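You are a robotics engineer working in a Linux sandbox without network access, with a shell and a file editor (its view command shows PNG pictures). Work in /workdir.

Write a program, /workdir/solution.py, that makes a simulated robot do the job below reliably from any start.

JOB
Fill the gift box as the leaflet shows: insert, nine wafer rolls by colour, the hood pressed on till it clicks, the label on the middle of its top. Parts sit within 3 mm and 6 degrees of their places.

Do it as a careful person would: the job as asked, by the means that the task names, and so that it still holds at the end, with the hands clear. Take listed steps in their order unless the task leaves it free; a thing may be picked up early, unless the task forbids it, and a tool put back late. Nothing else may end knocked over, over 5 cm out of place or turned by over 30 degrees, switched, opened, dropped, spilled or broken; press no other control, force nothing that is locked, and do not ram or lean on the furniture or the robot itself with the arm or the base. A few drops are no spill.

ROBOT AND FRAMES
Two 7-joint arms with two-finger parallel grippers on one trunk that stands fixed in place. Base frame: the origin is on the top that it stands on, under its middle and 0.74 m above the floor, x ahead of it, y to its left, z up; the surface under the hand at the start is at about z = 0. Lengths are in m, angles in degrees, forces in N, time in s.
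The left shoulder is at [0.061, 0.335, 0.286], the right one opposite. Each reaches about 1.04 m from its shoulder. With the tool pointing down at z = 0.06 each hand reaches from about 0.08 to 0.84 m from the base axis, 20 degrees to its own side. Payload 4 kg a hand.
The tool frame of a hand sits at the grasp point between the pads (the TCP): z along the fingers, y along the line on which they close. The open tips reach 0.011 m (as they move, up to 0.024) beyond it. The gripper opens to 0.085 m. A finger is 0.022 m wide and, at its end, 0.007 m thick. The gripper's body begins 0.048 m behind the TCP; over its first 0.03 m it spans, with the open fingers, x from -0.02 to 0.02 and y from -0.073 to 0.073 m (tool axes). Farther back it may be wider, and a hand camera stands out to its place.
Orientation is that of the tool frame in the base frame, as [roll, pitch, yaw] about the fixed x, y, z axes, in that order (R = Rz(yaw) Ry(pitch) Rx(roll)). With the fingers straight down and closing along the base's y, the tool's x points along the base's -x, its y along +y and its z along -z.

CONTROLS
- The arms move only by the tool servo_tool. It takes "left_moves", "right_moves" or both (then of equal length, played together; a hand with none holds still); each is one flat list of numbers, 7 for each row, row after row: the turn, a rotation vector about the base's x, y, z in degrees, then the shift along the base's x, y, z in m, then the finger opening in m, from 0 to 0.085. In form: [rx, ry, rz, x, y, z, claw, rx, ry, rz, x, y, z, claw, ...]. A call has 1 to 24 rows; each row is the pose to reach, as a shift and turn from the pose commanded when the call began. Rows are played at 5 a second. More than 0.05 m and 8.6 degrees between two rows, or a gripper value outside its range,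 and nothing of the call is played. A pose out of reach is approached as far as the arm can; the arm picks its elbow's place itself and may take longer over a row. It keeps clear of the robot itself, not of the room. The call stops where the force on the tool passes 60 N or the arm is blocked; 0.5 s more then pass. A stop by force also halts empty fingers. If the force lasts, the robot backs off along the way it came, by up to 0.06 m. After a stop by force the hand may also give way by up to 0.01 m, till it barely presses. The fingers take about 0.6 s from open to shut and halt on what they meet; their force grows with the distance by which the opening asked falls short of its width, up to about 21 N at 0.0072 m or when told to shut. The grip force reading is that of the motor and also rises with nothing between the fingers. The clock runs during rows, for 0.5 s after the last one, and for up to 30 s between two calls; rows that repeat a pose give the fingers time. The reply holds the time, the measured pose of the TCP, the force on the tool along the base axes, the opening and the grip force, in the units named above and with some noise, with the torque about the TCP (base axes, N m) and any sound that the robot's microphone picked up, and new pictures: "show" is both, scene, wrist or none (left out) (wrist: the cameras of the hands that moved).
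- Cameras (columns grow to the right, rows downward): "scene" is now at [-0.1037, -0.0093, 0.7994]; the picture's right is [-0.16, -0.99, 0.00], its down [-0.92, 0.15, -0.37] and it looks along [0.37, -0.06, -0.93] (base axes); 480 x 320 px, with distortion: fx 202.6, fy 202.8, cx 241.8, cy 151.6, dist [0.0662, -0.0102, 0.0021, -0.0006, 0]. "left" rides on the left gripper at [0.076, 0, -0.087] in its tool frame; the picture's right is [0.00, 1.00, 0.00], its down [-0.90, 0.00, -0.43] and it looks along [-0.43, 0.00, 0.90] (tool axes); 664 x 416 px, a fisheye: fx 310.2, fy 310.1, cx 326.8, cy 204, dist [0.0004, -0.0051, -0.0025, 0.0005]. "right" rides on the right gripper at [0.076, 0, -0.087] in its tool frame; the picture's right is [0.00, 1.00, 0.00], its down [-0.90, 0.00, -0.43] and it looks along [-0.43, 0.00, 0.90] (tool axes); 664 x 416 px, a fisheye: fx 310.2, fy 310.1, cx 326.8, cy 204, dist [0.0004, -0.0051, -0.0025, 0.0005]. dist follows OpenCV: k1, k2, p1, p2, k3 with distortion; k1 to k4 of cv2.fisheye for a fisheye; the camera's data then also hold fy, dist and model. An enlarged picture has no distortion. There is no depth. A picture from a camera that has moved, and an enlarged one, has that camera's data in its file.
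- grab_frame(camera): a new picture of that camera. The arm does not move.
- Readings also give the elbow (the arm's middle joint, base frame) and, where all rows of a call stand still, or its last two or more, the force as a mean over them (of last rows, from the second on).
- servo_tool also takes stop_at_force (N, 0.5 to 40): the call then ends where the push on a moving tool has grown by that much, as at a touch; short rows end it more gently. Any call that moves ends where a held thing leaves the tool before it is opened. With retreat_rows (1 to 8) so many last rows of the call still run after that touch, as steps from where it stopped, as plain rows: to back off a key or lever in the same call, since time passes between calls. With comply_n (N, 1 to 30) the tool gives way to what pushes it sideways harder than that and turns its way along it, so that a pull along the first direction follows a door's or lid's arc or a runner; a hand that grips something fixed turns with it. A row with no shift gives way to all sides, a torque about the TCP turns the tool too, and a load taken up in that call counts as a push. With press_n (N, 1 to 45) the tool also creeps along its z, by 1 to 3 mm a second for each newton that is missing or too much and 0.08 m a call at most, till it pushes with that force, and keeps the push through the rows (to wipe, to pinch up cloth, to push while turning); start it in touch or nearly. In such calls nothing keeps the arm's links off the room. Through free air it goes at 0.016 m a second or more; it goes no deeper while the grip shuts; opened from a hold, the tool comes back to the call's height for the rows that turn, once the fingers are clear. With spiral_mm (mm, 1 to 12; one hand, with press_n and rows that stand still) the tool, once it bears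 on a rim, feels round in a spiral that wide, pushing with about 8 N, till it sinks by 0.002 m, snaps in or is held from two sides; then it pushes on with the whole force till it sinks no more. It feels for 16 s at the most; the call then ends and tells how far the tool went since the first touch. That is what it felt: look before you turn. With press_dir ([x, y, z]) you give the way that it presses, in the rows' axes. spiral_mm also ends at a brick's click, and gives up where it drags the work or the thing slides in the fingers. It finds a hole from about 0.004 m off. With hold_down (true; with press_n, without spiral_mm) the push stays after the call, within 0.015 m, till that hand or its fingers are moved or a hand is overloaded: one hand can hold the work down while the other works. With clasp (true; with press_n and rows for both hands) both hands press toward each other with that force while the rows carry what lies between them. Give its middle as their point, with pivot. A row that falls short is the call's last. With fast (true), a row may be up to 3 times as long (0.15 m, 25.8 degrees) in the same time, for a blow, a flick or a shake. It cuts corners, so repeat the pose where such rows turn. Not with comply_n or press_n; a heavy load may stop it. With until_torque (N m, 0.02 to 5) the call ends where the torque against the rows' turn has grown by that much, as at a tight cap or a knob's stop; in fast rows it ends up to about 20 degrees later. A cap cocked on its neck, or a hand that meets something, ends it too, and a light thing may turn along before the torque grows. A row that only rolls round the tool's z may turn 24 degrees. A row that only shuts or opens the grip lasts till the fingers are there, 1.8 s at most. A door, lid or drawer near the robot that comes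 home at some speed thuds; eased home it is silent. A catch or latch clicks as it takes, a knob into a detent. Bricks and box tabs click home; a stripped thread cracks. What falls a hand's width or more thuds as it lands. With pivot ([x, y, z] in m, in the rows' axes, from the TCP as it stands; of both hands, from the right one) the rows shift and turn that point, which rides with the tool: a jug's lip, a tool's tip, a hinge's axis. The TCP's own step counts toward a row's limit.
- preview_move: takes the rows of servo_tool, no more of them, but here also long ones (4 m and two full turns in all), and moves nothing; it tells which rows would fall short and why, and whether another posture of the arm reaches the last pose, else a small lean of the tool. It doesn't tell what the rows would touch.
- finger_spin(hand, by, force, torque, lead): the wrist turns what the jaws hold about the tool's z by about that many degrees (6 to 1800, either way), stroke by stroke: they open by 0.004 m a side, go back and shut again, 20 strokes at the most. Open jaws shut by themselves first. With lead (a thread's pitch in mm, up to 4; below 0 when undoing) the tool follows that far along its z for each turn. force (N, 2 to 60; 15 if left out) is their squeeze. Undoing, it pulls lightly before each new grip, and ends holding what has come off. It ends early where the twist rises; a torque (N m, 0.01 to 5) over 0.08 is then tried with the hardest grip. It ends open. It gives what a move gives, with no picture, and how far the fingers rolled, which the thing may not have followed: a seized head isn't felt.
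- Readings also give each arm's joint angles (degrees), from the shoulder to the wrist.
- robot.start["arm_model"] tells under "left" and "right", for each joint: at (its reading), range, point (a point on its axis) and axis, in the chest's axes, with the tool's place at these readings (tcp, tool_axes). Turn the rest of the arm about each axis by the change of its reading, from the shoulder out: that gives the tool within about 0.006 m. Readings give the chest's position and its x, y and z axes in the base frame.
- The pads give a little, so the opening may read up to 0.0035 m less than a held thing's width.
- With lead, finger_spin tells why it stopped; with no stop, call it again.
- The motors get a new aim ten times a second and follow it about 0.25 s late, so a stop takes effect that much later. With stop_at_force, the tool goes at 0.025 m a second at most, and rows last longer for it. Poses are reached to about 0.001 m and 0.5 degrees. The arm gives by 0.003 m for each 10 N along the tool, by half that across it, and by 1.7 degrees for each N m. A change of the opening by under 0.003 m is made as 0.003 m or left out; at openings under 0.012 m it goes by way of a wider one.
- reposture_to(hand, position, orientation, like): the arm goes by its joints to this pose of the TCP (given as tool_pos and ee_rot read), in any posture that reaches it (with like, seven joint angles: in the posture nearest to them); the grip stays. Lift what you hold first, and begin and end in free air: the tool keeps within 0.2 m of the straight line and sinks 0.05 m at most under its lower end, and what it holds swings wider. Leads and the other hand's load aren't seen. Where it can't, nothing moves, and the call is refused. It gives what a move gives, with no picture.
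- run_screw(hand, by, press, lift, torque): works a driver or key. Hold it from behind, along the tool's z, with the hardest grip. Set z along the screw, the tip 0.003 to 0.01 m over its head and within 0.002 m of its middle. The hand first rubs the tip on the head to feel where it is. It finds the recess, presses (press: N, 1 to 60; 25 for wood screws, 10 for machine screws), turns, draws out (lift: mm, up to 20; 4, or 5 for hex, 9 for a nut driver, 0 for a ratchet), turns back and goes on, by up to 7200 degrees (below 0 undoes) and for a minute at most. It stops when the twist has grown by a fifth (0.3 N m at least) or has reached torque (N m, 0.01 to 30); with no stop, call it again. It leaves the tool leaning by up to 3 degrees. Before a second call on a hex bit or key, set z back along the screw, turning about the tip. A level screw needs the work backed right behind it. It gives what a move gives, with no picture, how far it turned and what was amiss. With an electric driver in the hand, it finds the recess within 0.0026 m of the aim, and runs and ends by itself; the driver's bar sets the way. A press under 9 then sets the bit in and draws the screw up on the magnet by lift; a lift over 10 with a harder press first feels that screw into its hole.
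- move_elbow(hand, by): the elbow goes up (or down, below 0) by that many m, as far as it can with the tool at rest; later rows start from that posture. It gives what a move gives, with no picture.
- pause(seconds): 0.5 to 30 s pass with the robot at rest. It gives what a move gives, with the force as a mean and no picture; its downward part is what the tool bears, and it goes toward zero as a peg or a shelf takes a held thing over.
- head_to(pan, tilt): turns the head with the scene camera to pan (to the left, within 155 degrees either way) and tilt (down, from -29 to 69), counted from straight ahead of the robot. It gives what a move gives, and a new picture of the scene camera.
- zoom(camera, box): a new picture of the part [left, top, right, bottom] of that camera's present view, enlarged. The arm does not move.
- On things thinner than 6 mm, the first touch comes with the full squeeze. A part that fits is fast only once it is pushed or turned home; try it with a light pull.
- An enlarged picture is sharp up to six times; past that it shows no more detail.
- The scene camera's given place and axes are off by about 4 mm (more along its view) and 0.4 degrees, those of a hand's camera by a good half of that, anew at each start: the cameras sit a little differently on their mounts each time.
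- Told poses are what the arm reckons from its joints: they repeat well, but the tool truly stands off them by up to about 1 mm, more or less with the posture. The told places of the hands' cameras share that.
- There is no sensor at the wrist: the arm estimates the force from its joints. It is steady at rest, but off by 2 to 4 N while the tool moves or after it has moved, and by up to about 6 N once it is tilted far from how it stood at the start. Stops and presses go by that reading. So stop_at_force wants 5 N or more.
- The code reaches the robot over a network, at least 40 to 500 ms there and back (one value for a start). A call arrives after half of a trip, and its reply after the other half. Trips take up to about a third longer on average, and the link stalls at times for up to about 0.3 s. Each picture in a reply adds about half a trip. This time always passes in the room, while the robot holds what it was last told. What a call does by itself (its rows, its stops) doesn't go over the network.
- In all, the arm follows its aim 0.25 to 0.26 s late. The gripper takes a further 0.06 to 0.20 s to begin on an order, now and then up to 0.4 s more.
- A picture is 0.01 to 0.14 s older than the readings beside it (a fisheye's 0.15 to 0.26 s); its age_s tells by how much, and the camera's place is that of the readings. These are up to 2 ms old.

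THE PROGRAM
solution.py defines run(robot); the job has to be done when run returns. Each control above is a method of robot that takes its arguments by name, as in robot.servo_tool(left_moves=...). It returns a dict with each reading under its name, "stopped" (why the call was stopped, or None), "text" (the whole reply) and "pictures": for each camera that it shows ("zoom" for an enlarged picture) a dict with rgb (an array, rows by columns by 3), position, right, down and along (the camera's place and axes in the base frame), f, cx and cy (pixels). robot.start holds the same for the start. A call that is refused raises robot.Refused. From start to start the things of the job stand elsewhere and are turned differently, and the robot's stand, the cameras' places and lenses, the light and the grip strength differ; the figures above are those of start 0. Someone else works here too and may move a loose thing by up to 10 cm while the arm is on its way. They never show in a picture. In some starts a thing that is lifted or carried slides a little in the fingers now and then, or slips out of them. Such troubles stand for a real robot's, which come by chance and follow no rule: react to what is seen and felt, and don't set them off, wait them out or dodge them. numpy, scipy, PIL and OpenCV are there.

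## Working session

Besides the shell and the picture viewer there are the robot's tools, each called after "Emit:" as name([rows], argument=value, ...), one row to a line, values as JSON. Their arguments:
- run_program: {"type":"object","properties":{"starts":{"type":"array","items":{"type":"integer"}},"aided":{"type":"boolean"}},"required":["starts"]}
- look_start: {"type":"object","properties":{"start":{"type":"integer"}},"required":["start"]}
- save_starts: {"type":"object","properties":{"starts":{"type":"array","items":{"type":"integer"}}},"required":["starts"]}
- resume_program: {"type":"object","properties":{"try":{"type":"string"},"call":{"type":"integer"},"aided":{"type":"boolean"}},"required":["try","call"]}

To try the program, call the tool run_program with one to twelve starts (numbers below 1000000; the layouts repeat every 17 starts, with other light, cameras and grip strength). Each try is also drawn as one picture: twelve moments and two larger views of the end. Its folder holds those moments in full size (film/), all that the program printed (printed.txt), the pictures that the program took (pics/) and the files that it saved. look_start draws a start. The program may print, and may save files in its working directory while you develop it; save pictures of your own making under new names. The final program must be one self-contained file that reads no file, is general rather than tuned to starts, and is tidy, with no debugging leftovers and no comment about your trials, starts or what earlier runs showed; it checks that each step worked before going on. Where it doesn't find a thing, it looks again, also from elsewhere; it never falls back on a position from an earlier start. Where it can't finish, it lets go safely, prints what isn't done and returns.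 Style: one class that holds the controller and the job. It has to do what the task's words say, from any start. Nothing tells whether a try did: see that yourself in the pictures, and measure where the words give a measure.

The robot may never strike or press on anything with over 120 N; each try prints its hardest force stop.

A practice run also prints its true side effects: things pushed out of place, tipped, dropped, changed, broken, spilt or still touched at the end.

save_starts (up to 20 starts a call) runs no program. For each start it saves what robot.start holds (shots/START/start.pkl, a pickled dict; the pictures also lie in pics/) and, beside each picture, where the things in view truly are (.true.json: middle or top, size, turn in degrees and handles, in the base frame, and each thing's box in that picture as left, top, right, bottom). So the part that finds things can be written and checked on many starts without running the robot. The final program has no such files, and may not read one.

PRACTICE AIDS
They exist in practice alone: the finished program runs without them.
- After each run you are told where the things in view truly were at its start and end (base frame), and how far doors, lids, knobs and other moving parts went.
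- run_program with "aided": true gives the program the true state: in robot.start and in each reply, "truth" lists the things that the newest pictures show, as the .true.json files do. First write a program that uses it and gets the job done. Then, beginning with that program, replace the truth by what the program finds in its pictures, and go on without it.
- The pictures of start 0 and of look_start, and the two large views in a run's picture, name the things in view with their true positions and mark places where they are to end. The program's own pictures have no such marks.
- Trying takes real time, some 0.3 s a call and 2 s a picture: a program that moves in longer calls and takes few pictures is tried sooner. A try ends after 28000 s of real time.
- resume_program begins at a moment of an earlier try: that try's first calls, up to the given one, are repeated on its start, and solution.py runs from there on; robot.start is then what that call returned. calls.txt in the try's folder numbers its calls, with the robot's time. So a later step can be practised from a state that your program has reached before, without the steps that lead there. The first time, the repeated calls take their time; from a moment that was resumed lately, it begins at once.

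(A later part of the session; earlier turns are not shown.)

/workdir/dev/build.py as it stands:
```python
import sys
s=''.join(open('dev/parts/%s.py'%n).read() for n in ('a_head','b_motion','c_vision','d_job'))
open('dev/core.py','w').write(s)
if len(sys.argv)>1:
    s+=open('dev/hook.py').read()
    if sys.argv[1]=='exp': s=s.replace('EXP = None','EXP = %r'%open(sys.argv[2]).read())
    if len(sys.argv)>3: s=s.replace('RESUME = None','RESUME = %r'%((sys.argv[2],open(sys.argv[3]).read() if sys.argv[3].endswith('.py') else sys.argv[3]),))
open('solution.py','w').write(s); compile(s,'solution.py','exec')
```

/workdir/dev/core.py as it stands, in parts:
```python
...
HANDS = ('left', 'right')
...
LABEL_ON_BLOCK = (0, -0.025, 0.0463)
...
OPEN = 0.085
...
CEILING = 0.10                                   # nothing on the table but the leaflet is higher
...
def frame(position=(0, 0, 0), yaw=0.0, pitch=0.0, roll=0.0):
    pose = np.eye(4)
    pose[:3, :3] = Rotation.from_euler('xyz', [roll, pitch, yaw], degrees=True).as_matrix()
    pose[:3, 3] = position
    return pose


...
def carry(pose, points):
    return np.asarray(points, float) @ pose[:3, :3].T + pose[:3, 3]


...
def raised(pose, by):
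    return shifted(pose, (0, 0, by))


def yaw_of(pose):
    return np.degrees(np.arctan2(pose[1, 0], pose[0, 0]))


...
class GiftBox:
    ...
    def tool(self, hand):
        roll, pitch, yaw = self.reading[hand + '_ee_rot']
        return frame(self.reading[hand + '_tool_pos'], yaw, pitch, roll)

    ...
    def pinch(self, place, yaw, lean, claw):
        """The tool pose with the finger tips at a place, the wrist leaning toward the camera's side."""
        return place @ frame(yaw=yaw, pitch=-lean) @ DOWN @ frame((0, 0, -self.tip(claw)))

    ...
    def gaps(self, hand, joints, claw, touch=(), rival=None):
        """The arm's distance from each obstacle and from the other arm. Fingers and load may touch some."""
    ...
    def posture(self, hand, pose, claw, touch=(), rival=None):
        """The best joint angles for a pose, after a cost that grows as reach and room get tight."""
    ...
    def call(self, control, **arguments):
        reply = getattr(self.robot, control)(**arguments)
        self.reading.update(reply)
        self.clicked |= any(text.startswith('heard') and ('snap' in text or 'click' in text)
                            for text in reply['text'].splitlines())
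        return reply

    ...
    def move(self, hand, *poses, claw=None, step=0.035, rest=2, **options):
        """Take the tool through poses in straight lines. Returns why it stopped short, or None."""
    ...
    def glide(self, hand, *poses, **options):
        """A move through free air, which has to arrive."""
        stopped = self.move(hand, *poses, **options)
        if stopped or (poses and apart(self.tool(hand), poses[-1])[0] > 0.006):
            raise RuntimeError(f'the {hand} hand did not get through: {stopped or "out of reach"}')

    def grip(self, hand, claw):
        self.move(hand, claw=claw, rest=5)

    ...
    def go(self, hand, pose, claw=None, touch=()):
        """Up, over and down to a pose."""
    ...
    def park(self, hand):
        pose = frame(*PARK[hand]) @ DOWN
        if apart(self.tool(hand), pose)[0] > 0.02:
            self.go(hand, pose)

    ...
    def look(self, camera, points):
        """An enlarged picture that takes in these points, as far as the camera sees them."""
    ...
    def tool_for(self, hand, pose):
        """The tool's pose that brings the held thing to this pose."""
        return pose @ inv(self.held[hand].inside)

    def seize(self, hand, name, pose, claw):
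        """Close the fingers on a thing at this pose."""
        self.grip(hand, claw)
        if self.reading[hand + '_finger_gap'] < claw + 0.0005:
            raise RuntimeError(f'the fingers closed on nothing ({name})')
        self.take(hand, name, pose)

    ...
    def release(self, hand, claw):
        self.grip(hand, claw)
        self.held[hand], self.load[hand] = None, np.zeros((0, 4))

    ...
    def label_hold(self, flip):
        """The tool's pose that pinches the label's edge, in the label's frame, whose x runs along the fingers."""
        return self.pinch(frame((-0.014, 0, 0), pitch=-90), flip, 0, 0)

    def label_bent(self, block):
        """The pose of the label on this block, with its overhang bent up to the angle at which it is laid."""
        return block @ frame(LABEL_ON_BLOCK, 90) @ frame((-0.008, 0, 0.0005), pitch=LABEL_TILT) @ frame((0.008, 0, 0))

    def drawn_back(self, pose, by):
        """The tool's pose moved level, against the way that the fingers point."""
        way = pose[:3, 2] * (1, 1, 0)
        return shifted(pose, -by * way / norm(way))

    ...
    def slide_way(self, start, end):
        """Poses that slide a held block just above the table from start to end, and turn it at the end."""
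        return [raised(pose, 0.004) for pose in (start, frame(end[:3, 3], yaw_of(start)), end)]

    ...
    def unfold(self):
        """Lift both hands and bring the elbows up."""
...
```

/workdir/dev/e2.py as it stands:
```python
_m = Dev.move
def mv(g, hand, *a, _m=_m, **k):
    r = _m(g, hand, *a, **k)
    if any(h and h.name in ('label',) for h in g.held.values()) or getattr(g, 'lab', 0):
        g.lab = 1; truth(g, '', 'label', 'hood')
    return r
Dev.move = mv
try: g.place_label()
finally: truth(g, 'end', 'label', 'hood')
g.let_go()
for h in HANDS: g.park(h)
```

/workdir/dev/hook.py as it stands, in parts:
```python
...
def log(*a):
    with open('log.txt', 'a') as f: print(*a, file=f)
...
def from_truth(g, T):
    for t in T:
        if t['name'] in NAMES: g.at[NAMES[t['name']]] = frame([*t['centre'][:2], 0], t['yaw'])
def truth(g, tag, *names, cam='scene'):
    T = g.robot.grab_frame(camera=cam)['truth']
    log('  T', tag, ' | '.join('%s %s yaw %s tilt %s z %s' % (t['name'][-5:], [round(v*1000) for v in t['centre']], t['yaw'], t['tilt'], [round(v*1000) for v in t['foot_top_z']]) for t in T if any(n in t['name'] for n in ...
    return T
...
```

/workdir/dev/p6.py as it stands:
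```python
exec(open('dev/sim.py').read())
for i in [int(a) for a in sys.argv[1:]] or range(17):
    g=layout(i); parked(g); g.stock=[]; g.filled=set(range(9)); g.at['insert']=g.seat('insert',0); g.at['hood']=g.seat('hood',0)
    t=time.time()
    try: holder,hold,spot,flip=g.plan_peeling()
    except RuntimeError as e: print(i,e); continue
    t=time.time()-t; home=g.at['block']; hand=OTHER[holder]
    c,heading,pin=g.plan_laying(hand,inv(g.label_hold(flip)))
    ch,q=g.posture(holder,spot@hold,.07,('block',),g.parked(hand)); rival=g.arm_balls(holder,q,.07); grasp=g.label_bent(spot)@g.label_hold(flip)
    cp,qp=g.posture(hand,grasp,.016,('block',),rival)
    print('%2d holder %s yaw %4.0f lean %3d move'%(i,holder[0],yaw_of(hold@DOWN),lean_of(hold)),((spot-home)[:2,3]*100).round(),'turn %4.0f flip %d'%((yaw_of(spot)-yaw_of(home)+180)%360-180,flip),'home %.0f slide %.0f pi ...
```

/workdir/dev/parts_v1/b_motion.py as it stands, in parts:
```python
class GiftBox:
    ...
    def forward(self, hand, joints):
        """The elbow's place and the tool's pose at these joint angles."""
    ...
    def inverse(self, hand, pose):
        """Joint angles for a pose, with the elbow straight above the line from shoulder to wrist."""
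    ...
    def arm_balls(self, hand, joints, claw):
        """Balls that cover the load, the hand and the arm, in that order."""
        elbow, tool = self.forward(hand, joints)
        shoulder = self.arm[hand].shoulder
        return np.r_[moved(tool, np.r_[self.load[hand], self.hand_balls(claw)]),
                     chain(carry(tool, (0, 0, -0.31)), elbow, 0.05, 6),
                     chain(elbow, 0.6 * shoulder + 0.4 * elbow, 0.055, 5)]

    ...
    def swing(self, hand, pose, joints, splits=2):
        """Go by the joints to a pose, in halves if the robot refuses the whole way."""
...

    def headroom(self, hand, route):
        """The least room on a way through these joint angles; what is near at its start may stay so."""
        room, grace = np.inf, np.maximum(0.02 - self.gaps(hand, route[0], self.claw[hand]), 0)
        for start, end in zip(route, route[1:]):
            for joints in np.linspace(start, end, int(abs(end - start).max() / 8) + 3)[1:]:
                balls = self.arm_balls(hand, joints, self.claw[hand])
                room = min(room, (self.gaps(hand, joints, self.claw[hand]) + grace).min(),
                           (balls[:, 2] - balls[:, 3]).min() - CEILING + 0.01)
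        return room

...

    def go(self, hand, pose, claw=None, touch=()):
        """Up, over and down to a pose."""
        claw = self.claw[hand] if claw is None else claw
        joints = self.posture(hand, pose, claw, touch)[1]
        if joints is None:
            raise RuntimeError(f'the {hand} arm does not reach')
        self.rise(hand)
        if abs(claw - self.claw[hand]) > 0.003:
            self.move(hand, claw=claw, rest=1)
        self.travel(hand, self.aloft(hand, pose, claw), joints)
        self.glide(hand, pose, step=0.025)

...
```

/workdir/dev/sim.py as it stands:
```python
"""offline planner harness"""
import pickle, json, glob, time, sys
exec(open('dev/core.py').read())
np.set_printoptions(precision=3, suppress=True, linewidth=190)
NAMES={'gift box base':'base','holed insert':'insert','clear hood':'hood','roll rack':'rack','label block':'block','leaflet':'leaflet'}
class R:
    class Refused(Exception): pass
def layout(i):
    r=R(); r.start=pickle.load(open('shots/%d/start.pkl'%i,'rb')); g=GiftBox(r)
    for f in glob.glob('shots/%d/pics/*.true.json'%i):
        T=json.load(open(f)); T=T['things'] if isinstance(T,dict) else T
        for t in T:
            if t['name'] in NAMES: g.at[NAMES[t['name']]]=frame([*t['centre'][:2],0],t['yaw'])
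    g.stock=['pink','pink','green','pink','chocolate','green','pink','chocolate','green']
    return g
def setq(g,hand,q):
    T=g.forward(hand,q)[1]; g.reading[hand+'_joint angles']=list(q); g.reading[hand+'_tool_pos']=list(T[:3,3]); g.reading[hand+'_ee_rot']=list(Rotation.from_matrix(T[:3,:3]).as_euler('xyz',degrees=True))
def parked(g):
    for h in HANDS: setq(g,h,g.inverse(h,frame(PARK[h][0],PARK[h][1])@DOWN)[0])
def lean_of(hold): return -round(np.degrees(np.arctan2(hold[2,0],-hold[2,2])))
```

```bash
cd /workdir; d=$(ls -d runs/*_start9 | tail -1); cut -c1-210 $d/log.txt | grep -v "  err" | sed 's/yaw //g; s/tilt/t/g' | head -120
```

```text
> place_label #269 []
> fetch_label #269 []
> plan_peeling #269 []
< plan_peeling ['right', '[0.0 8.0 37.8|180.0 0.0 -90.0]', '[469.0 15.0 0.0|0.0 0.0 -159.0]', 90]
  #270 509s ser l [312.2, -84.9, 150.2] [179.7, 0.0, -27.8] F [0.8, 0.5, 0.7] g 0.0 17.0   
  #271 514s rep l [269.6, 509.5, 360.1] [-180.0, 0.0, 39.9] F [0.8, 0.7, -0.5] g 0.0 16.7 [-39, -5, 1, 101, 0, 83, 0]  
  #272 516s ser l [269.9, 509.5, 360.0] [-180.0, 0.0, 39.9] F [0.9, 0.7, -0.5] g 0.0 16.9   
  #273 517s ser r [319.9, -340.0, 399.7] [-179.7, -0.1, 0.3] F [0.7, 1.1, 0.0] g 85.1 0.0   
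  #274 524s rep r [476.6, 13.8, 137.5] [-179.9, 0.1, 171.1] F [-1.3, 0.8, 0.1] g 85.1 0.0 [38, 40, -1, 80, 1, 59, 130]  
  #275 526s ser r [476.6, 13.8, 137.4] [-179.9, 0.1, 171.1] F [-1.3, 0.8, 0.1] g 85.1 0.0   
  z276 search block 0.84 [474.2 9.6 0.0|0.0 0.0 -102.0]
  z276 fit block 0.71 [473.3 9.7 0.0|0.0 0.0 -99.5] d [0.1 -0.9 0.0|0.0 0.0 2.5] 
  #277 528s ser r [480.7, 7.6, 82.8] [179.8, -0.1, 170.1] F [-0.5, -1.0, 0.9] g 85.1 0.2   
  z278 search block 0.83 [474.8 9.5 0.0|0.0 0.0 -99.5]
  z278 fit block 0.67 [473.3 9.6 0.0|0.0 0.0 -99.9] d [0.1 -1.5 0.0|0.0 0.0 -0.4] 
  #279 529s ser r [481.0, 8.3, 77.9] [179.8, -0.1, 170.1] F [-0.4, 0.4, 0.4] g 85.1 0.0   
  #280 532s ser r [481.0, 7.8, 37.6] [-179.7, -0.1, 170.1] F [0.0, 0.6, -0.2] g 85.1 0.1 {'stop_at_force': 10}  
  #281 534s ser r [481.2, 8.1, 37.9] [-179.7, -0.1, 170.1] F [-0.9, -0.2, -0.1] g 70.0 20.6   
  #282 537s ser r [471.8, 6.8, 38.0] [-179.7, 0.0, 111.4] F [0.3, -0.3, -1.8] g 70.0 20.0   
  #283 538s ser l [269.9, 509.8, 360.0] [-180.0, 0.0, 39.8] F [0.6, 0.6, -0.3] g 16.1 0.1   
  #284 540s rep l [269.7, 509.7, 410.3] [-180.0, -0.1, 39.9] F [1.9, -0.1, -0.2] g 16.1 0.1 [-38, -5, 1, 92, 0, 92, 0]  
  #285 549s rep l [422.0, 137.4, 213.3] [-110.1, -0.2, -158.9] F [-0.4, -0.4, 0.6] g 16.1 0.0 [-19, 34, -2, 139, 88, -68, 83]  
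  #286 550s rep l [421.7, 137.2, 163.4] [-110.0, -0.2, -158.9] F [0.1, 0.1, 1.3] g 16.1 0.0 [-19, 45, -2, 140, 84, -68, 95]  
  #287 551s ser l [421.7, 137.2, 163.5] [-109.9, 0.2, -158.9] F [0.1, -0.4, 1.2] g 16.1 0.0   
  z288 search label 0.67 [460.0 39.9 46.3|0.0 0.0 -159.0]
  z288 fit label 1.00 [457.7 40.6 47.0|0.0 0.0 -159.0] d [1.9 -1.4 0.7|0.0 0.0 -0.0] 
  #289 555s ser l [433.3, 102.2, 57.5] [-109.9, 0.1, -159.1] F [0.0, -0.9, 2.3] g 16.1 0.0   
  #290 557s ser l [445.0, 74.3, 57.8] [-109.9, 0.1, -159.1] F [-1.1, -0.5, 2.7] g 16.1 0.0 {'stop_at_force': 10}  
  #291 559s ser l [444.9, 74.3, 57.6] [-110.1, -0.4, -159.2] F [-1.2, -0.3, 2.3] g 0.4 14.0   
  #292 562s ser l [445.1, 72.5, 75.4] [-110.3, 0.0, -158.9] F [2.5, -4.0, -8.2] g 0.9 14.1   
  T  label [460, 37, 63] -158.0 t 15 z [55, 71] |  hood [312, -85, 53] -28.0 t 0 z [10, 96] | block [467, 20, 32] -158.0 t 15 z [2, 62]
  #294 564s ser l [420.3, 139.4, 80.7] [-110.0, 0.1, -159.1] F [-0.5, 0.1, 0.8] g 0.4 13.8  STOP stopped in row 8 (right hand): the held thing left the tool; the commanded pose is now the measured one ['stopped
  T  label [436, 102, 65] -157.0 t 23 z [55, 74] |  hood [312, -85, 53] -28.0 t 0 z [10, 96] | block [442, 88, 33] -157.0 t 23 z [0, 66]
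! fetch_label: the left hand did not get through: stopped in row 8 (right hand): the held thing left the tool; the commanded pose is now the measured one
! place_label: the left hand did not get through: stopped in row 8 (right hand): the held thing left the tool; the commanded pose is now the measured one
  T end label [436, 102, 65] -157.0 t 23 z [55, 74] |  hood [312, -85, 53] -28.0 t 0 z [10, 96] | block [442, 88, 33] -157.0 t 23 z [0, 66]
Traceback (most recent call last):
  File "solution.py", line 1458, in run
    exec(RESUME[1], globals(), {'g': g})
    ~~~~^^^^^^^^^^^^^^^^^^^^^^^^^^^^^^^^
  File "<string>", line 8, in <module>
  File "solution.py", line 1436, in f
    try: r = getattr(GiftBox, name)(s, *a, **k)
             ~~~~~~~~~~~~~~~~~~~~~~^^^^^^^^^^^^
  File "solution.py", line 1283, in place_label
    hand = self.fetch_label()
  File "solution.py", line 1436, in f
    try: r = getattr(GiftBox, name)(s, *a, **k)
             ~~~~~~~~~~~~~~~~~~~~~~^^^^^^^^^^^^
  File "solution.py", line 1257, in fetch_label
    self.glide(hand, raised(self.drawn_back(grasp, 0.07), 0.02), step=0.01, rest=0)
    ~~~~~~~~~~^^^^^^^^^^^^^^^^^^^^^^^^^^^^^^^^^^^^^^^^^^^^^^^^^^^^^^^^^^^^^^^^^^^^^
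  File "solution.py", line 344, in glide
    raise RuntimeError(f'the {hand} hand did not get through: {stopped or "out of reach"}')
RuntimeError: the left hand did not get through: stopped in row 8 (right hand): the held thing left the tool; the commanded pose is now the measured one
```

```bash
cd /workdir && ls runs/020_start111/film runs/020_start111/pics | head -60; python -c "
import cv2; print(cv2.imread('runs/020_start111/film.png').shape)"
```

```text
runs/020_start111/film:
00_0s.png
01_6s.png
02_23s.png
03_25s.png
04_32s.png
05_38s.png
06_40s.png
07_43s.png
08_45s.png
09_47s.png
10_52s.png
11_52s.png

runs/020_start111/pics:
000_left.json
000_left.png
000_right.json
000_right.png
000_scene.json
000_scene.png
004_scene.json
004_scene.png
011_scene.json
011_scene.png
019_scene.json
019_scene.png
021_scene.json
021_scene.png
023_scene.json
023_scene.png
025_scene.json
025_scene.png
027_scene.json
027_scene.png
029_scene.json
029_scene.png
031_scene.json
031_scene.png
033_scene.json
033_scene.png
(1000, 1280, 3)
```

View /workdir/runs/020_start111/film.png

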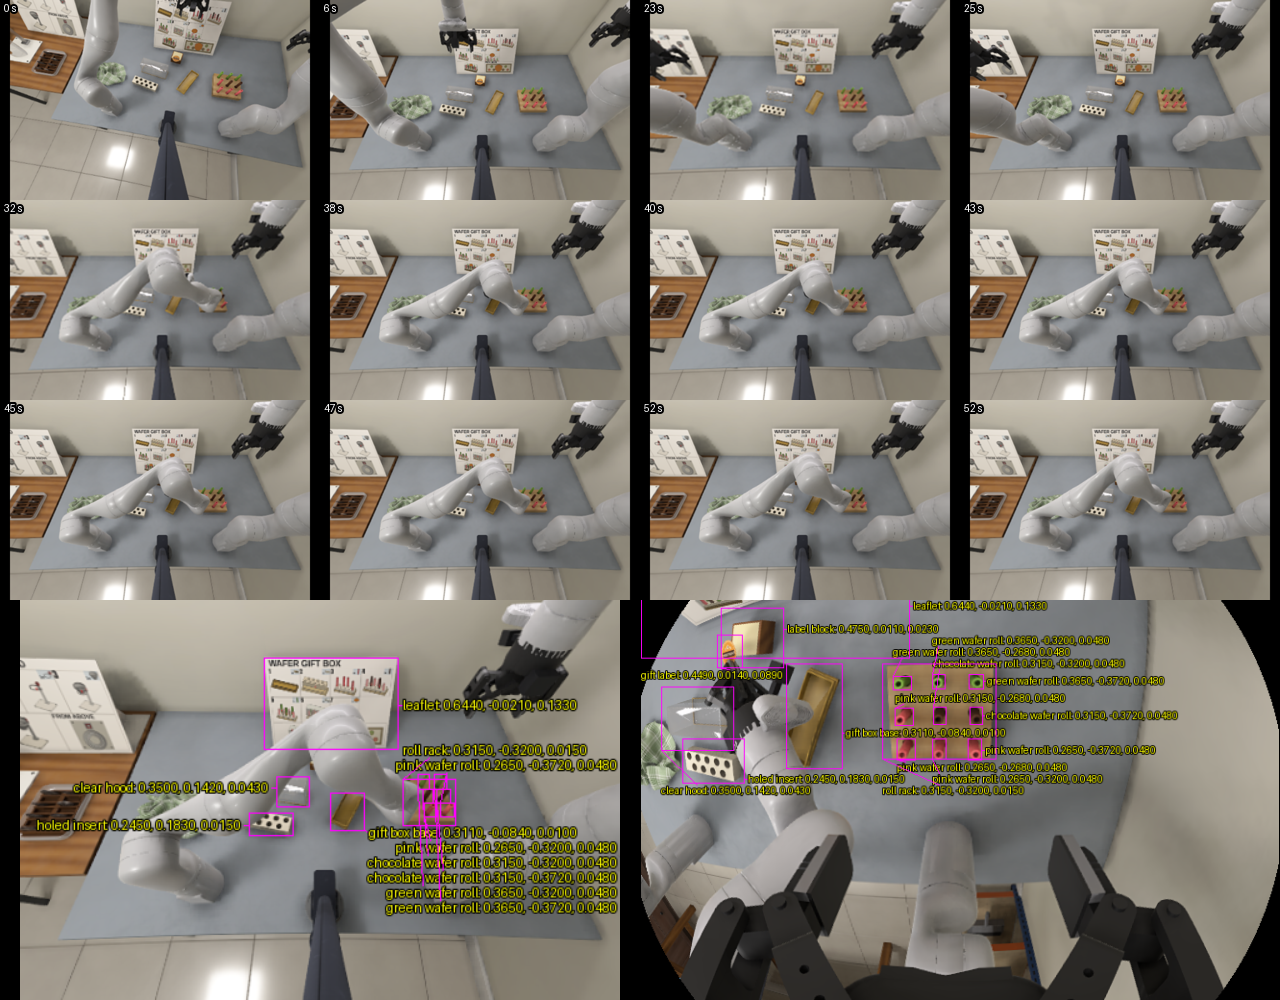

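```bash
cd /workdir
cat > dev/e3.py <<'E'
V = {145:'up', 162:'roll', 179:'yaw', 196:'pitch', 213:'back', 230:'rollfree'}
way = V[K]; log('VARIANT', way)
g.unfold()
g.call('head_to', pan=0, tilt=60)
from_truth(g, g.robot.start['truth'])
for h in HANDS: g.park(h)
T = truth(g, 'start', 'label'); from_truth(g, T)
lab = [t for t in T if t['name']=='gift label'][0]
home = g.at['block'] = frame((*lab['centre'][:2], 0), yaw_of(g.at['block'])) @ frame((0,.025,0))
holder, hand, flip = 'left', 'right', -90
hold = g.pinch(frame((0, -0.012 if way != 'pitch' else .008, 0.02)), -90, 12, .07)
spot = home @ frame(yaw=90)
g.go(holder, raised(home@hold, .05), OPEN); g.glide(holder, home@hold, step=.01); g.seize(holder, 'block', home, .06); del g.at['block']
g.glide(holder, *[g.tool_for(holder, p) for p in g.slide_way(home, spot)+[spot]], step=.012)
T = truth(g, 'turned', 'label'); lab = [t for t in T if t['name']=='gift label'][0]
spot = frame((*lab['centre'][:2], 0), lab['yaw']) @ frame((0,.025,0))
if way == 'rollfree': g.release(holder, OPEN)
bent = g.label_bent(spot); grasp = bent @ g.label_hold(flip)
log('cost', g.posture(hand, grasp, .016), g.gaps(hand, g.posture(hand, grasp, .016)[1], .016))
g.go(hand, g.drawn_back(grasp, .07), .016)
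g.glide(hand, g.drawn_back(grasp, .02), step=.015); g.move(hand, grasp, step=.005, stop_at_force=10)
g.grip(hand, 0)
def report(tag):
    r = g.reading; log('   TQ', r[hand+'_ft_torque'], 'holder F', r[holder+'_contact_force'], r[holder+'_ft_torque'], r.get('heard'))
    truth(g, tag, 'label')
def pic():
    g.table_tone[hand] = np.zeros(3, np.float32); g.look(hand, carry(spot@frame(LABEL_ON_BLOCK), list(product((-.03,.03),(-.03,.03),(-.01,.03)))))
report('shut'); pic()
hinge = spot @ frame(LABEL_ON_BLOCK, 90) @ frame((-.008,0,0))
for i in range(1, 9):
    if way == 'up': p = raised(grasp, .003*i)
    if way == 'back': p = g.drawn_back(grasp, .0015*i)
    if way.startswith('roll'): p = raised(grasp @ frame(yaw=4*i), .0008*i)
    if way == 'yaw': p = hinge @ frame(yaw=3*i) @ inv(hinge) @ grasp
    if way == 'pitch': p = raised(hinge @ frame(pitch=3*i) @ inv(hinge) @ grasp, .0015*i)
    g.move(hand, p, step=.002, rest=3); report('%s %d' % (way, i))
    if i % 4 == 0: pic()
g.move(hand, raised(g.tool(hand), .012), step=.002); report('lift'); pic()
E
python dev/build.py exp dev/e3.py
```

```text
(no output)
```

Emit:
run_program(starts=[145,162,179,230], aided=true)

```text
start 145: the program ran to its end; ended at 43 s after 15 calls; force stops 0; side effects: gift label block is still touched; picture: runs/023_start145/film.png
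truly, at the start (base frame, m): gift box base middle [0.311, -0.085, 0.01], turned -28.0 degrees; holed insert middle [0.245, 0.183, 0.015], turned 78.0 degrees; pink wafer roll middle [0.265, -0.268, 0.048], turned -90.0 degrees; pink wafer roll middle [0.265, -0.32, 0.048], turned -90.0 degrees; pink wafer roll middle [0.265, -0.372, 0.048], turned -90.0 degrees; pink wafer roll middle [0.315, -0.268, 0.048], turned -90.0 degrees; chocolate wafer roll middle [0.315, -0.32, 0.048], turned -90.0 degrees; chocolate wafer roll middle [0.315, -0.372, 0.048], turned -90.0 degrees; green wafer roll middle [0.365, -0.268, 0.048], turned -90.0 degrees; green wafer roll middle [0.365, -0.32, 0.048], turned -90.0 degrees; green wafer roll middle [0.365, -0.372, 0.048], turned -90.0 degrees; gift label middle [0.448, 0.015, 0.046], turned -100.0 degrees; clear hood middle [0.35, 0.142, 0.043], turned -99.0 degrees; label block middle [0.474, 0.011, 0.023], turned -100.0 degrees; leaflet middle [0.644, -0.022, 0.133], turned -90.0 degrees; roll rack middle [0.315, -0.32, 0.015], turned -90.0 degrees
truly, at the end (base frame, m): gift box base middle [0.311, -0.085, 0.01], turned -28.0 degrees; holed insert middle [0.245, 0.183, 0.015], turned 78.0 degrees; pink wafer roll middle [0.265, -0.268, 0.048], turned -90.0 degrees; pink wafer roll middle [0.265, -0.32, 0.048], turned -90.0 degrees; pink wafer roll middle [0.265, -0.372, 0.048], turned -90.0 degrees; pink wafer roll middle [0.315, -0.268, 0.048], turned -90.0 degrees; chocolate wafer roll middle [0.315, -0.32, 0.048], turned -90.0 degrees; chocolate wafer roll middle [0.315, -0.372, 0.048], turned -90.0 degrees; green wafer roll middle [0.365, -0.268, 0.048], turned -90.0 degrees; green wafer roll middle [0.365, -0.32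, 0.048], turned -90.0 degrees; green wafer roll middle [0.365, -0.372, 0.048], turned -90.0 degrees; gift label middle [0.468, -0.015, 0.046], turned -10.0 degrees; clear hood middle [0.35, 0.142, 0.043], turned -99.0 degrees; label block middle [0.472, 0.011, 0.023], turned -10.0 degrees; leaflet middle [0.644, -0.022, 0.133], turned -90.0 degrees; roll rack middle [0.315, -0.32, 0.015], turned -90.0 degrees
                                     ~~~~^^^^^^^^^^^^^^^^
  File "<string>", line 20, in <module>
  File "solution.py", line 424, in go
    self.travel(hand, self.aloft(hand, pose, claw), joints)
    ~~~~~~~~~~~^^^^^^^^^^^^^^^^^^^^^^^^^^^^^^^^^^^^^^^^^^^^
  File "solution.py", line 411, in travel
    raise RuntimeError(f'the {hand} arm has no free way')
RuntimeError: the right arm has no free way

start 162: the program ran to its end; ended at 74 s after 45 calls; force stops 0; side effects: gift label block is still touched; gift label is still touched; gift label does not stay where it was left; picture: runs/023_start162/film.png
truly, at the start (base frame, m): gift box base middle [0.311, -0.085, 0.01], turned -28.0 degrees; holed insert middle [0.245, 0.183, 0.015], turned 78.0 degrees; pink wafer roll middle [0.265, -0.268, 0.048], turned -90.0 degrees; pink wafer roll middle [0.265, -0.32, 0.048], turned -90.0 degrees; pink wafer roll middle [0.265, -0.372, 0.048], turned -90.0 degrees; pink wafer roll middle [0.315, -0.268, 0.048], turned -90.0 degrees; chocolate wafer roll middle [0.315, -0.32, 0.048], turned -90.0 degrees; chocolate wafer roll middle [0.315, -0.372, 0.048], turned -90.0 degrees; green wafer roll middle [0.365, -0.268, 0.048], turned -90.0 degrees; green wafer roll middle [0.365, -0.32, 0.048], turned -90.0 degrees; green wafer roll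 middle [0.365, -0.372, 0.048], turned -90.0 degrees; gift label middle [0.448, 0.015, 0.046], turned -100.0 degrees; clear hood middle [0.35, 0.142, 0.043], turned -99.0 degrees; leaflet middle [0.644, -0.022, 0.133], turned -90.0 degrees; label block middle [0.474, 0.011, 0.023], turned -100.0 degrees; roll rack middle [0.315, -0.32, 0.015], turned -90.0 degrees
truly, at the end (base frame, m): gift box base middle [0.311, -0.085, 0.01], turned -28.0 degrees; holed insert middle [0.245, 0.183, 0.015], turned 78.0 degrees; pink wafer roll middle [0.265, -0.268, 0.048], turned -90.0 degrees; pink wafer roll middle [0.265, -0.32, 0.048], turned -90.0 degrees; pink wafer roll middle [0.265, -0.372, 0.048], turned -90.0 degrees; pink wafer roll middle [0.315, -0.268, 0.048], turned -90.0 degrees; chocolate wafer roll middle [0.315, -0.32, 0.048], turned -90.0 degrees; chocolate wafer roll middle [0.315, -0.372, 0.048], turned -90.0 degrees; green wafer roll middle [0.365, -0.267, 0.048], turned -90.0 degrees; green wafer roll middle [0.365, -0.32, 0.048], turned -90.0 degrees; green wafer roll middle [0.365, -0.372, 0.048], turned -90.0 degrees; gift label middle [0.471, -0.014, 0.066], turned -20.0 degrees; clear hood middle [0.35, 0.142, 0.043], turned -99.0 degrees; label block middle [0.473, 0.012, 0.023], turned -10.0 degrees; leaflet middle [0.644, -0.022, 0.133], turned -90.0 degrees; roll rack middle [0.315, -0.32, 0.015], turned -90.0 degrees

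start 179: the program ran to its end; ended at 38 s after 16 calls; force stops 0; side effects: gift label block is still touched; picture: runs/023_start179/film.png
truly, at the start (base frame, m): gift box base middle [0.311, -0.085, 0.01], turned -28.0 degrees; holed insert middle [0.245, 0.183, 0.015], turned 78.0 degrees; pink wafer roll middle [0.265, -0.268, 0.048], turned -90.0 degrees; pink wafer roll middle [0.265, -0.32, 0.048], turned -90.0 degrees; pink wafer roll middle [0.265, -0.372, 0.048], turned -90.0 degrees; pink wafer roll middle [0.315, -0.268, 0.048], turned -90.0 degrees; chocolate wafer roll middle [0.315, -0.32, 0.048], turned -90.0 degrees; chocolate wafer roll middle [0.315, -0.372, 0.048], turned -90.0 degrees; green wafer roll middle [0.365, -0.268, 0.048], turned -90.0 degrees; green wafer roll middle [0.365, -0.32, 0.048], turned -90.0 degrees; green wafer roll middle [0.365, -0.372, 0.048], turned -90.0 degrees; gift label middle [0.448, 0.015, 0.046], turned -100.0 degrees; clear hood middle [0.35, 0.142, 0.043], turned -99.0 degrees; label block middle [0.474, 0.011, 0.023], turned -100.0 degrees; leaflet middle [0.644, -0.022, 0.133], turned -90.0 degrees; roll rack middle [0.315, -0.32, 0.015], turned -90.0 degrees
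truly, at the end (base frame, m): gift box base middle [0.311, -0.085, 0.01], turned -28.0 degrees; holed insert middle [0.245, 0.183, 0.015], turned 78.0 degrees; pink wafer roll middle [0.265, -0.268, 0.048], turned -90.0 degrees; pink wafer roll middle [0.265, -0.32, 0.048], turned -90.0 degrees; pink wafer roll middle [0.265, -0.372, 0.048], turned -90.0 degrees; pink wafer roll middle [0.315, -0.268, 0.048], turned -90.0 degrees; chocolate wafer roll middle [0.315, -0.32, 0.048], turned -90.0 degrees; chocolate wafer roll middle [0.315, -0.372, 0.048], turned -90.0 degrees; green wafer roll middle [0.365, -0.268, 0.048], turned -90.0 degrees; green wafer roll middle [0.365, -0.32, 0.048], turned -90.0 degrees; green wafer roll middle [0.365, -0.372, 0.048], turned -90.0 degrees; gift label middle [0.468, -0.014, 0.047], turned -10.0 degrees; clear hood middle [0.35, 0.142, 0.043], turned -99.0 degrees; label block middle [0.473, 0.012, 0.023], turned -10.0 degrees; leaflet middle [0.644, -0.022, 0.133], turned -90.0 degrees; roll rack middle [0.315, -0.32, 0.015], turned -90.0 degrees
                                     ~~~~^^^^^^^^^^^^^^^^
  File "<string>", line 20, in <module>
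  File "solution.py", line 424, in go
    self.travel(hand, self.aloft(hand, pose, claw), joints)
    ~~~~~~~~~~~^^^^^^^^^^^^^^^^^^^^^^^^^^^^^^^^^^^^^^^^^^^^
  File "solution.py", line 411, in travel
    raise RuntimeError(f'the {hand} arm has no free way')
RuntimeError: the right arm has no free way

start 230: the program ran to its end; ended at 74 s after 46 calls; force stops 0; side effects: gift label block is still touched; gift label is still touched; gift label does not stay where it was left; picture: runs/023_start230/film.png
truly, at the start (base frame, m): gift box base middle [0.311, -0.084, 0.01], turned -28.0 degrees; holed insert middle [0.245, 0.183, 0.015], turned 78.0 degrees; pink wafer roll middle [0.265, -0.268, 0.048], turned -90.0 degrees; pink wafer roll middle [0.265, -0.32, 0.048], turned -90.0 degrees; pink wafer roll middle [0.265, -0.372, 0.048], turned -90.0 degrees; pink wafer roll middle [0.315, -0.268, 0.048], turned -90.0 degrees; chocolate wafer roll middle [0.315, -0.32, 0.048], turned -90.0 degrees; chocolate wafer roll middle [0.315, -0.372, 0.048], turned -90.0 degrees; green wafer roll middle [0.365, -0.268, 0.048], turned -90.0 degrees; green wafer roll middle [0.365, -0.32, 0.048], turned -90.0 degrees; green wafer roll middle [0.365, -0.372, 0.048], turned -90.0 degrees; gift label middle [0.448, 0.015, 0.046], turned -99.0 degrees; clear hood middle [0.35, 0.142, 0.043], turned -99.0 degrees; label block middle [0.474, 0.011, 0.023], turned -99.0 degrees; leaflet middle [0.644, -0.021, 0.133], turned -90.0 degrees; roll rack middle [0.315, -0.32, 0.015], turned -90.0 degrees
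truly, at the end (base frame, m): gift box base middle [0.311, -0.084, 0.01], turned -28.0 degrees; holed insert middle [0.245, 0.183, 0.015], turned 78.0 degrees; pink wafer roll middle [0.265, -0.268, 0.048], turned -90.0 degrees; pink wafer roll middle [0.265, -0.32, 0.048], turned -90.0 degrees; pink wafer roll middle [0.265, -0.372, 0.048], turned -90.0 degrees; pink wafer roll middle [0.315, -0.268, 0.048], turned -90.0 degrees; chocolate wafer roll middle [0.315, -0.32, 0.048], turned -90.0 degrees; chocolate wafer roll middle [0.315, -0.372, 0.048], turned -90.0 degrees; green wafer roll middle [0.365, -0.267, 0.048], turned -90.0 degrees; green wafer roll middle [0.365, -0.32, 0.048], turned -90.0 degrees; green wafer roll middle [0.365, -0.372, 0.048], turned -90.0 degrees; gift label middle [0.472, -0.018, 0.064], turned -29.0 degrees; clear hood middle [0.35, 0.142, 0.043], turned -99.0 degrees; label block middle [0.471, 0.017, 0.023], turned -21.0 degrees; leaflet middle [0.644, -0.021, 0.133], turned -90.0 degrees; roll rack middle [0.315, -0.32, 0.015], turned -90.0 degrees
```

```bash
cd /workdir; cat > dev/lab.sh <<'E'
for d in "$@"; do echo == $d; awk '/VARIANT|cost/{print} /T shut/{f=1} f' $d/log.txt | grep -v "  err" | sed -E 's/^  #[0-9]+ [0-9]+s ser [lr] //; s/yaw //g; s/tilt/t/g; s/holder F/H/; s/ None//; s/,//g' | awk '/^  T /{print l " " $0; l=""; next} {l=l " " $0}' | sed -E 's/\[-?[0-9.]+ -?[0-9.]+ -?[0-9.]+\] F/F/; s/ +/ /g' | cut -c1-230; done
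E
bash dev/lab.sh runs/023_start*
```

```text
== runs/023_start145
== runs/023_start162
 VARIANT roll cost (np.float64(18.548439509829848) array([ -1.1909 63.0626 0. 121.0922 79.7262 -70.6873 94.3481])) [0.0189 0.2899 0.4827 0.5062 0.4827 0.4827 0.0529 0.0556 0.0794 0.0538 0.0373 0.2406 0.1169 0.0485 0.0648 0.222 0.0
 [462.4 -49.8 57.5] F [0.2 -1.2 1.5] g 1.3 26.2 TQ [-0.2 -0.12 0.58] H [2.1 0.3 0.8] [0.13 0.46 -0.12] T roll 1 label [469 -13 49] -10.0 t 1 z [44 54] | block [473 12 24] -10.0 t 1 z [0 47]
 [463.1 -49.7 58.5] F [3.5 0.3 0.4] g 0.3 25.7 TQ [0.06 0.35 0.47] H [-0.4 0.0 -0.7] [0.11 0.03 -0.02] T roll 2 label [470 -13 50] -12.0 t 12 z [44 55] | block [473 12 23] -10.0 t 0 z [0 46]
 [462.8 -50.1 60.1] F [2.8 -0.7 1.3] g 0.3 26.3 TQ [-0.03 0.33 0.35] H [-0.5 -0.1 -0.6] [0.1 0.03 -0.02] T roll 3 label [470 -14 51] -13.0 t 15 z [44 57] | block [473 12 23] -10.0 t 0 z [0 46]
 [462.8 -50.0 60.2] F [1.7 -0.8 2.0] g 0.3 25.6 TQ [-0.15 0.21 0.22] H [-0.2 -0.1 -0.6] [0.12 0.02 -0.03] T roll 4 label [471 -15 54] -14.0 t 28 z [43 65] | block [473 12 23] -10.0 t 0 z [0 46]
 [462.9 -50.0 60.8] F [1.9 -0.4 1.0] g 0.3 25.8 TQ [-0.04 0.2 0.23] H [-0.2 -0.1 -0.6] [0.11 0.01 -0.03] T roll 5 label [472 -16 55] -16.0 t 33 z [43 68] | block [473 12 23] -10.0 t 0 z [0 46]
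 [462.6 -49.9 62.3] F [1.7 -1.5 0.9] g 0.3 25.2 TQ [0.03 0.2 0.18] H [-0.2 0.1 -0.6] [0.11 0.01 -0.04] T roll 6 label [471 -16 56] -18.0 t 34 z [43 69] | block [473 12 23] -10.0 t 0 z [0 46]
 [463.1 -50.0 62.6] F [1.4 -1.5 0.7] g 0.3 25.7 TQ [0.17 0.18 0.19] H [-0.1 0.2 -0.7] [0.11 0.01 -0.03] T roll 7 label [472 -17 57] -19.0 t 39 z [42 71] | block [473 12 23] -10.0 t 0 z [0 46]
 [462.9 -50.1 63.7] F [3.1 -2.2 0.9] g 0.3 25.8 TQ [0.15 0.25 0.46] H [-0.1 0.2 -0.7] [0.11 0.02 -0.03] T roll 8 label [473 -18 57] -21.0 t 43 z [41 74] | block [473 12 23] -10.0 t 0 z [0 46]
 [463.0 -50.2 76.1] F [2.2 -1.2 1.1] g 0.3 26.0 TQ [0.04 0.16 0.28] H [-0.1 0.2 -0.8] [0.11 0.02 -0.03] T lift label [471 -14 66] -20.0 t 31 z [54 79] | block [473 12 23] -10.0 t 0 z [0 46]
== runs/023_start179
== runs/023_start230
 VARIANT rollfree cost (np.float64(17.07569239826258) array([ -1.1703 63.0128 0. 120.077 81.0654 -70.4502 93.2455])) [0.019 0.2897 0.4824 0.5081 0.4845 0.4824 0.0528 0.0556 0.0793 0.0538 0.039 0.2403 0.1165 0.0483 0.0626 0.2222 0.
 [464.2 -48.8 58.0] F [5.2 0.5 3.5] g 0.4 27.6 TQ [-0.07 -0.07 0.53] H [-0.3 0.0 0.8] [0.16 -0.05 0.07] T rollfree 1 label [469 -13 49] -10.0 t 3 z [45 54] | block [472 13 25] -10.0 t 3 z [0 49]
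 [464.6 -48.8 60.0] F [5.0 -0.5 6.4] g 0.8 28.1 TQ [-0.17 -0.1 0.2] H [-0.1 0.2 0.7] [0.14 -0.03 0.07] T rollfree 2 label [470 -13 51] -12.0 t 7 z [46 57] | block [473 13 27] -12.0 t 7 z [0 54]
 [464.5 -49.8 60.9] F [5.6 -0.8 8.6] g 0.8 27.8 TQ [-0.11 -0.09 0.08] H [-0.2 0.0 0.6] [0.15 -0.06 0.07] T rollfree 3 label [470 -14 52] -13.0 t 9 z [46 59] | block [473 13 29] -13.0 t 9 z [0 58]
 [463.8 -48.7 61.8] F [4.1 -1.2 11.8] g 1.2 28.6 TQ [-0.22 -0.35 -0.02] H [-0.1 0.1 0.8] [0.15 -0.04 0.06] T rollfree 4 label [470 -13 53] -17.0 t 12 z [46 60] | block [474 14 31] -17.0 t 12 z [0 61]
 [462.9 -47.8 62.1] F [4.4 -2.6 14.3] g 1.6 28.2 TQ [-0.17 -0.23 0.25] H [0.6 -0.3 1.0] [0.16 -0.08 0.05] T rollfree 5 label [471 -13 54] -21.0 t 13 z [46 61] | block [476 14 32] -21.0 t 13 z [0 64]
 [462.7 -48.3 61.9] F [3.8 -2.1 13.5] g 2.8 30.0 TQ [-0.13 -0.27 0.38] H [1.3 -0.7 0.7] [0.14 -0.14 0.02] T rollfree 6 label [470 -14 54] -21.0 t 14 z [46 61] | block [476 14 33] -21.0 t 14 z [0 65]
 [462.1 -47.6 61.9] F [3.5 -1.6 12.2] g 3.6 31.0 TQ [0.0 -0.26 0.48] H [2.1 -1.7 1.2] [0.18 -0.03 -0.16] T rollfree 7 label [470 -14 54] -22.0 t 14 z [46 62] | block [476 14 33] -22.0 t 14 z [0 66]
 [462.2 -48.0 62.8] F [2.1 -0.6 10.6] g 4.0 31.5 TQ [-0.12 -0.32 0.32] H [2.7 -2.5 0.9] [0.13 0.06 -0.13] T rollfree 8 label [470 -14 55] -23.0 t 17 z [46 63] | block [476 15 35] -23.0 t 17 z [0 70]
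 [462.4 -49.7 71.1] F [3.8 -1.5 1.2] g 0.4 27.7 TQ [-0.12 0.34 0.41] H [-0.6 0.4 0.0] [0.16 -0.11 0.04] T lift label [472 -18 64] -29.0 t 37 z [50 78] | block [471 17 23] -21.0 t 0 z [0 46]
```

```bash
cd /workdir && grep -v "  err" runs/023_start145/log.txt | cut -c1-220 | head -24; awk '/T shut/{print p2; print p1; print} {p2=p1; p1=$0}' runs/023_start162/log.txt | cut -c1-200
```

```text
VARIANT up
  #1 2s ser l [338.9, 43.3, 380.7] [-179.9, 0.1, -179.9] F [-0.8, 0.5, -0.5] g 85.3 0.1   
  #2 4s ser r [376.4, -573.7, 379.8] [-179.9, 0.2, 179.8] F [0.7, 0.3, 0.4] g 85.3 0.1   
  #4 13s rep l [270.3, 510.2, 360.3] [-179.9, 0.2, 39.8] F [0.2, 0.4, 0.6] g 85.3 0.0 [-39, -4, 1, 101, 0, 83, 0]  
  #5 15s ser l [270.3, 510.1, 360.3] [179.8, -0.2, 40.3] F [0.1, 1.8, 0.5] g 85.3 0.1   
  #6 23s rep r [319.8, -340.5, 399.8] [180.0, 0.0, 0.0] F [0.3, -1.6, -0.2] g 85.3 0.1 [-1, -7, 1, 96, 0, 91, 2]  
  #7 24s ser r [319.9, -340.5, 399.8] [-180.0, 0.0, 0.0] F [0.3, -1.4, -0.2] g 85.3 0.1   
  T start label [448, 15, 46] yaw -100.0 tilt 0 z [46, 47]
  #9 29s rep l [463.9, 11.7, 138.7] [-180.0, 12.0, -10.1] F [-0.5, 0.6, 0.3] g 85.3 0.1 [34, 44, 0, 73, -4, 73, -23]  
  #10 31s ser l [463.7, 12.1, 85.3] [-180.0, 12.0, -10.0] F [0.0, 0.0, 0.4] g 85.3 0.1   
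  #11 34s ser l [463.9, 12.6, 35.3] [-180.0, 12.0, -10.0] F [0.0, 0.2, 0.1] g 85.3 0.2   
  #12 36s ser l [464.0, 12.3, 35.7] [-180.0, 12.0, -10.1] F [0.4, -0.9, -0.4] g 70.0 35.7   
  #13 41s ser l [470.4, 1.8, 35.7] [-180.0, 12.0, 79.9] F [-0.1, 0.6, -1.4] g 70.0 37.0   
  T turned label [468, -15, 46] yaw -10.0 tilt 0 z [46, 47] | block [472, 11, 23] yaw -10.0 tilt 0 z [0, 46]
cost (np.float64(18.90285106670673), array([ -1.3094,  63.0654,   0.    , 121.2763,  79.7838, -70.7093,  94.5372])) [0.019  0.2904 0.4824 0.5061 0.4827 0.4824 0.0528 0.0557 0.0793 0.0537 0.0366 0.2402 0.1167 0.048  0.065
  #15 43s ser r [319.9, -340.5, 399.7] [-180.0, 0.0, 0.0] F [0.3, -1.7, -0.3] g 15.5 0.0   
Traceback (most recent call last):
  File "solution.py", line 1460, in run
    g = Dev(Spy(robot)); globals().update(g=g, K=int(os.getcwd().split('start')[-1].split('_')[0].split('/')[0]) if 'start' in os.getcwd() else os.getcwd()); exec(EXP, globals())
                                                                                                                                                              ~~~~^^^^^^^^^^^^^^^^
  File "<string>", line 20, in <module>
  File "solution.py", line 424, in go
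    self.travel(hand, self.aloft(hand, pose, claw), joints)
    ~~~~~~~~~~~^^^^^^^^^^^^^^^^^^^^^^^^^^^^^^^^^^^^^^^^^^^^
```

```bash
cd /workdir && python - <<'E'
p='dev/parts/b_motion.py'; s=open(p).read()
old=s[s.index("    def headroom(self, hand, route):"):s.index("    def go(self, hand, pose")]
new='''    def headroom(self, hand, route, least):
        """The least room on a way through these joint angles; what is near at its start may stay so."""
        room, grace = np.inf, np.maximum(0.02 - self.gaps(hand, route[0], self.claw[hand]), 0)
        for start, end in zip(route, route[1:]):
            for joints in np.linspace(start, end, int(abs(end - start).max() / 8) + 3)[1:]:
                balls = self.arm_balls(hand, joints, self.claw[hand])
                room = min(room, (self.gaps(hand, joints, self.claw[hand]) + grace).min(),
                           (balls[:, 2] - balls[:, 3]).min() - CEILING + 0.01)
                if room < least:
                    return room
        return room

    def routes(self, hand, pose, like):
        """Ways to a pose as lists of stops (pose, joint angles): the direct one first, then detours."""
        def stop_at(place, near):
            answers = self.inverse(hand, place)
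            return (place, min(answers, key=lambda q: abs(q - near).sum())) if answers else None

        here, now, goal = self.tool(hand), self.joints(hand), stop_at(pose, like)
        if goal is None:
            raise RuntimeError(f'the {hand} arm does not reach')
        yield [goal]
        for by in (0.05, 0.12, 0.22):
            yield [stop_at(raised(here, by), now), stop_at(raised(pose, by), like), goal]
        for share, turn in product((0.5, 0.2, 0.8), (0, 90, -90)):
            middle = now + share * (goal[1] - now)
            middle[1:] = 0, 0, 85, 0, 90, np.clip(middle[6] + turn, -170, 170)
            yield [(self.forward(hand, middle)[1], middle), goal]
        chance = np.random.default_rng(0)
        for _ in range(200):
            middle = now + chance.uniform(0, 1, 7) * (goal[1] - now) + chance.normal(0, (25, 15, 0, 15, 10, 10, 0))
            yield [stop_at(self.forward(hand, middle)[1], middle), goal]

    def travel(self, hand, pose, like):
        """Go by the joints to a pose high over the table, by a detour where the direct way is tight."""
        best = (0, None)
        for route in filter(all, self.routes(hand, pose, like)):
            room = self.headroom(hand, [self.joints(hand)] + [joints for _, joints in route], best[0] + 0.003)
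            if room > best[0] + 0.003:
                best = (room, route)
            if best[0] > 0.015:
                break
        if best[1] is None:
            raise RuntimeError(f'the {hand} arm has no free way')
        for place, joints in best[1]:
            self.swing(hand, place, joints)

'''
s=s.replace(old,new); open(p,'w').write(s)
e=open('dev/e3.py').read()
e=e.replace("V = {145:'up', 162:'roll', 179:'yaw', 196:'pitch', 213:'back', 230:'rollfree'}","V = {145:'up', 179:'yaw', 196:'pitch', 213:'back', 247:'up', 264:'roll'}")
open('dev/e3.py','w').write(e)
E
python dev/build.py exp dev/e3.py
```

```text
(no output)
```

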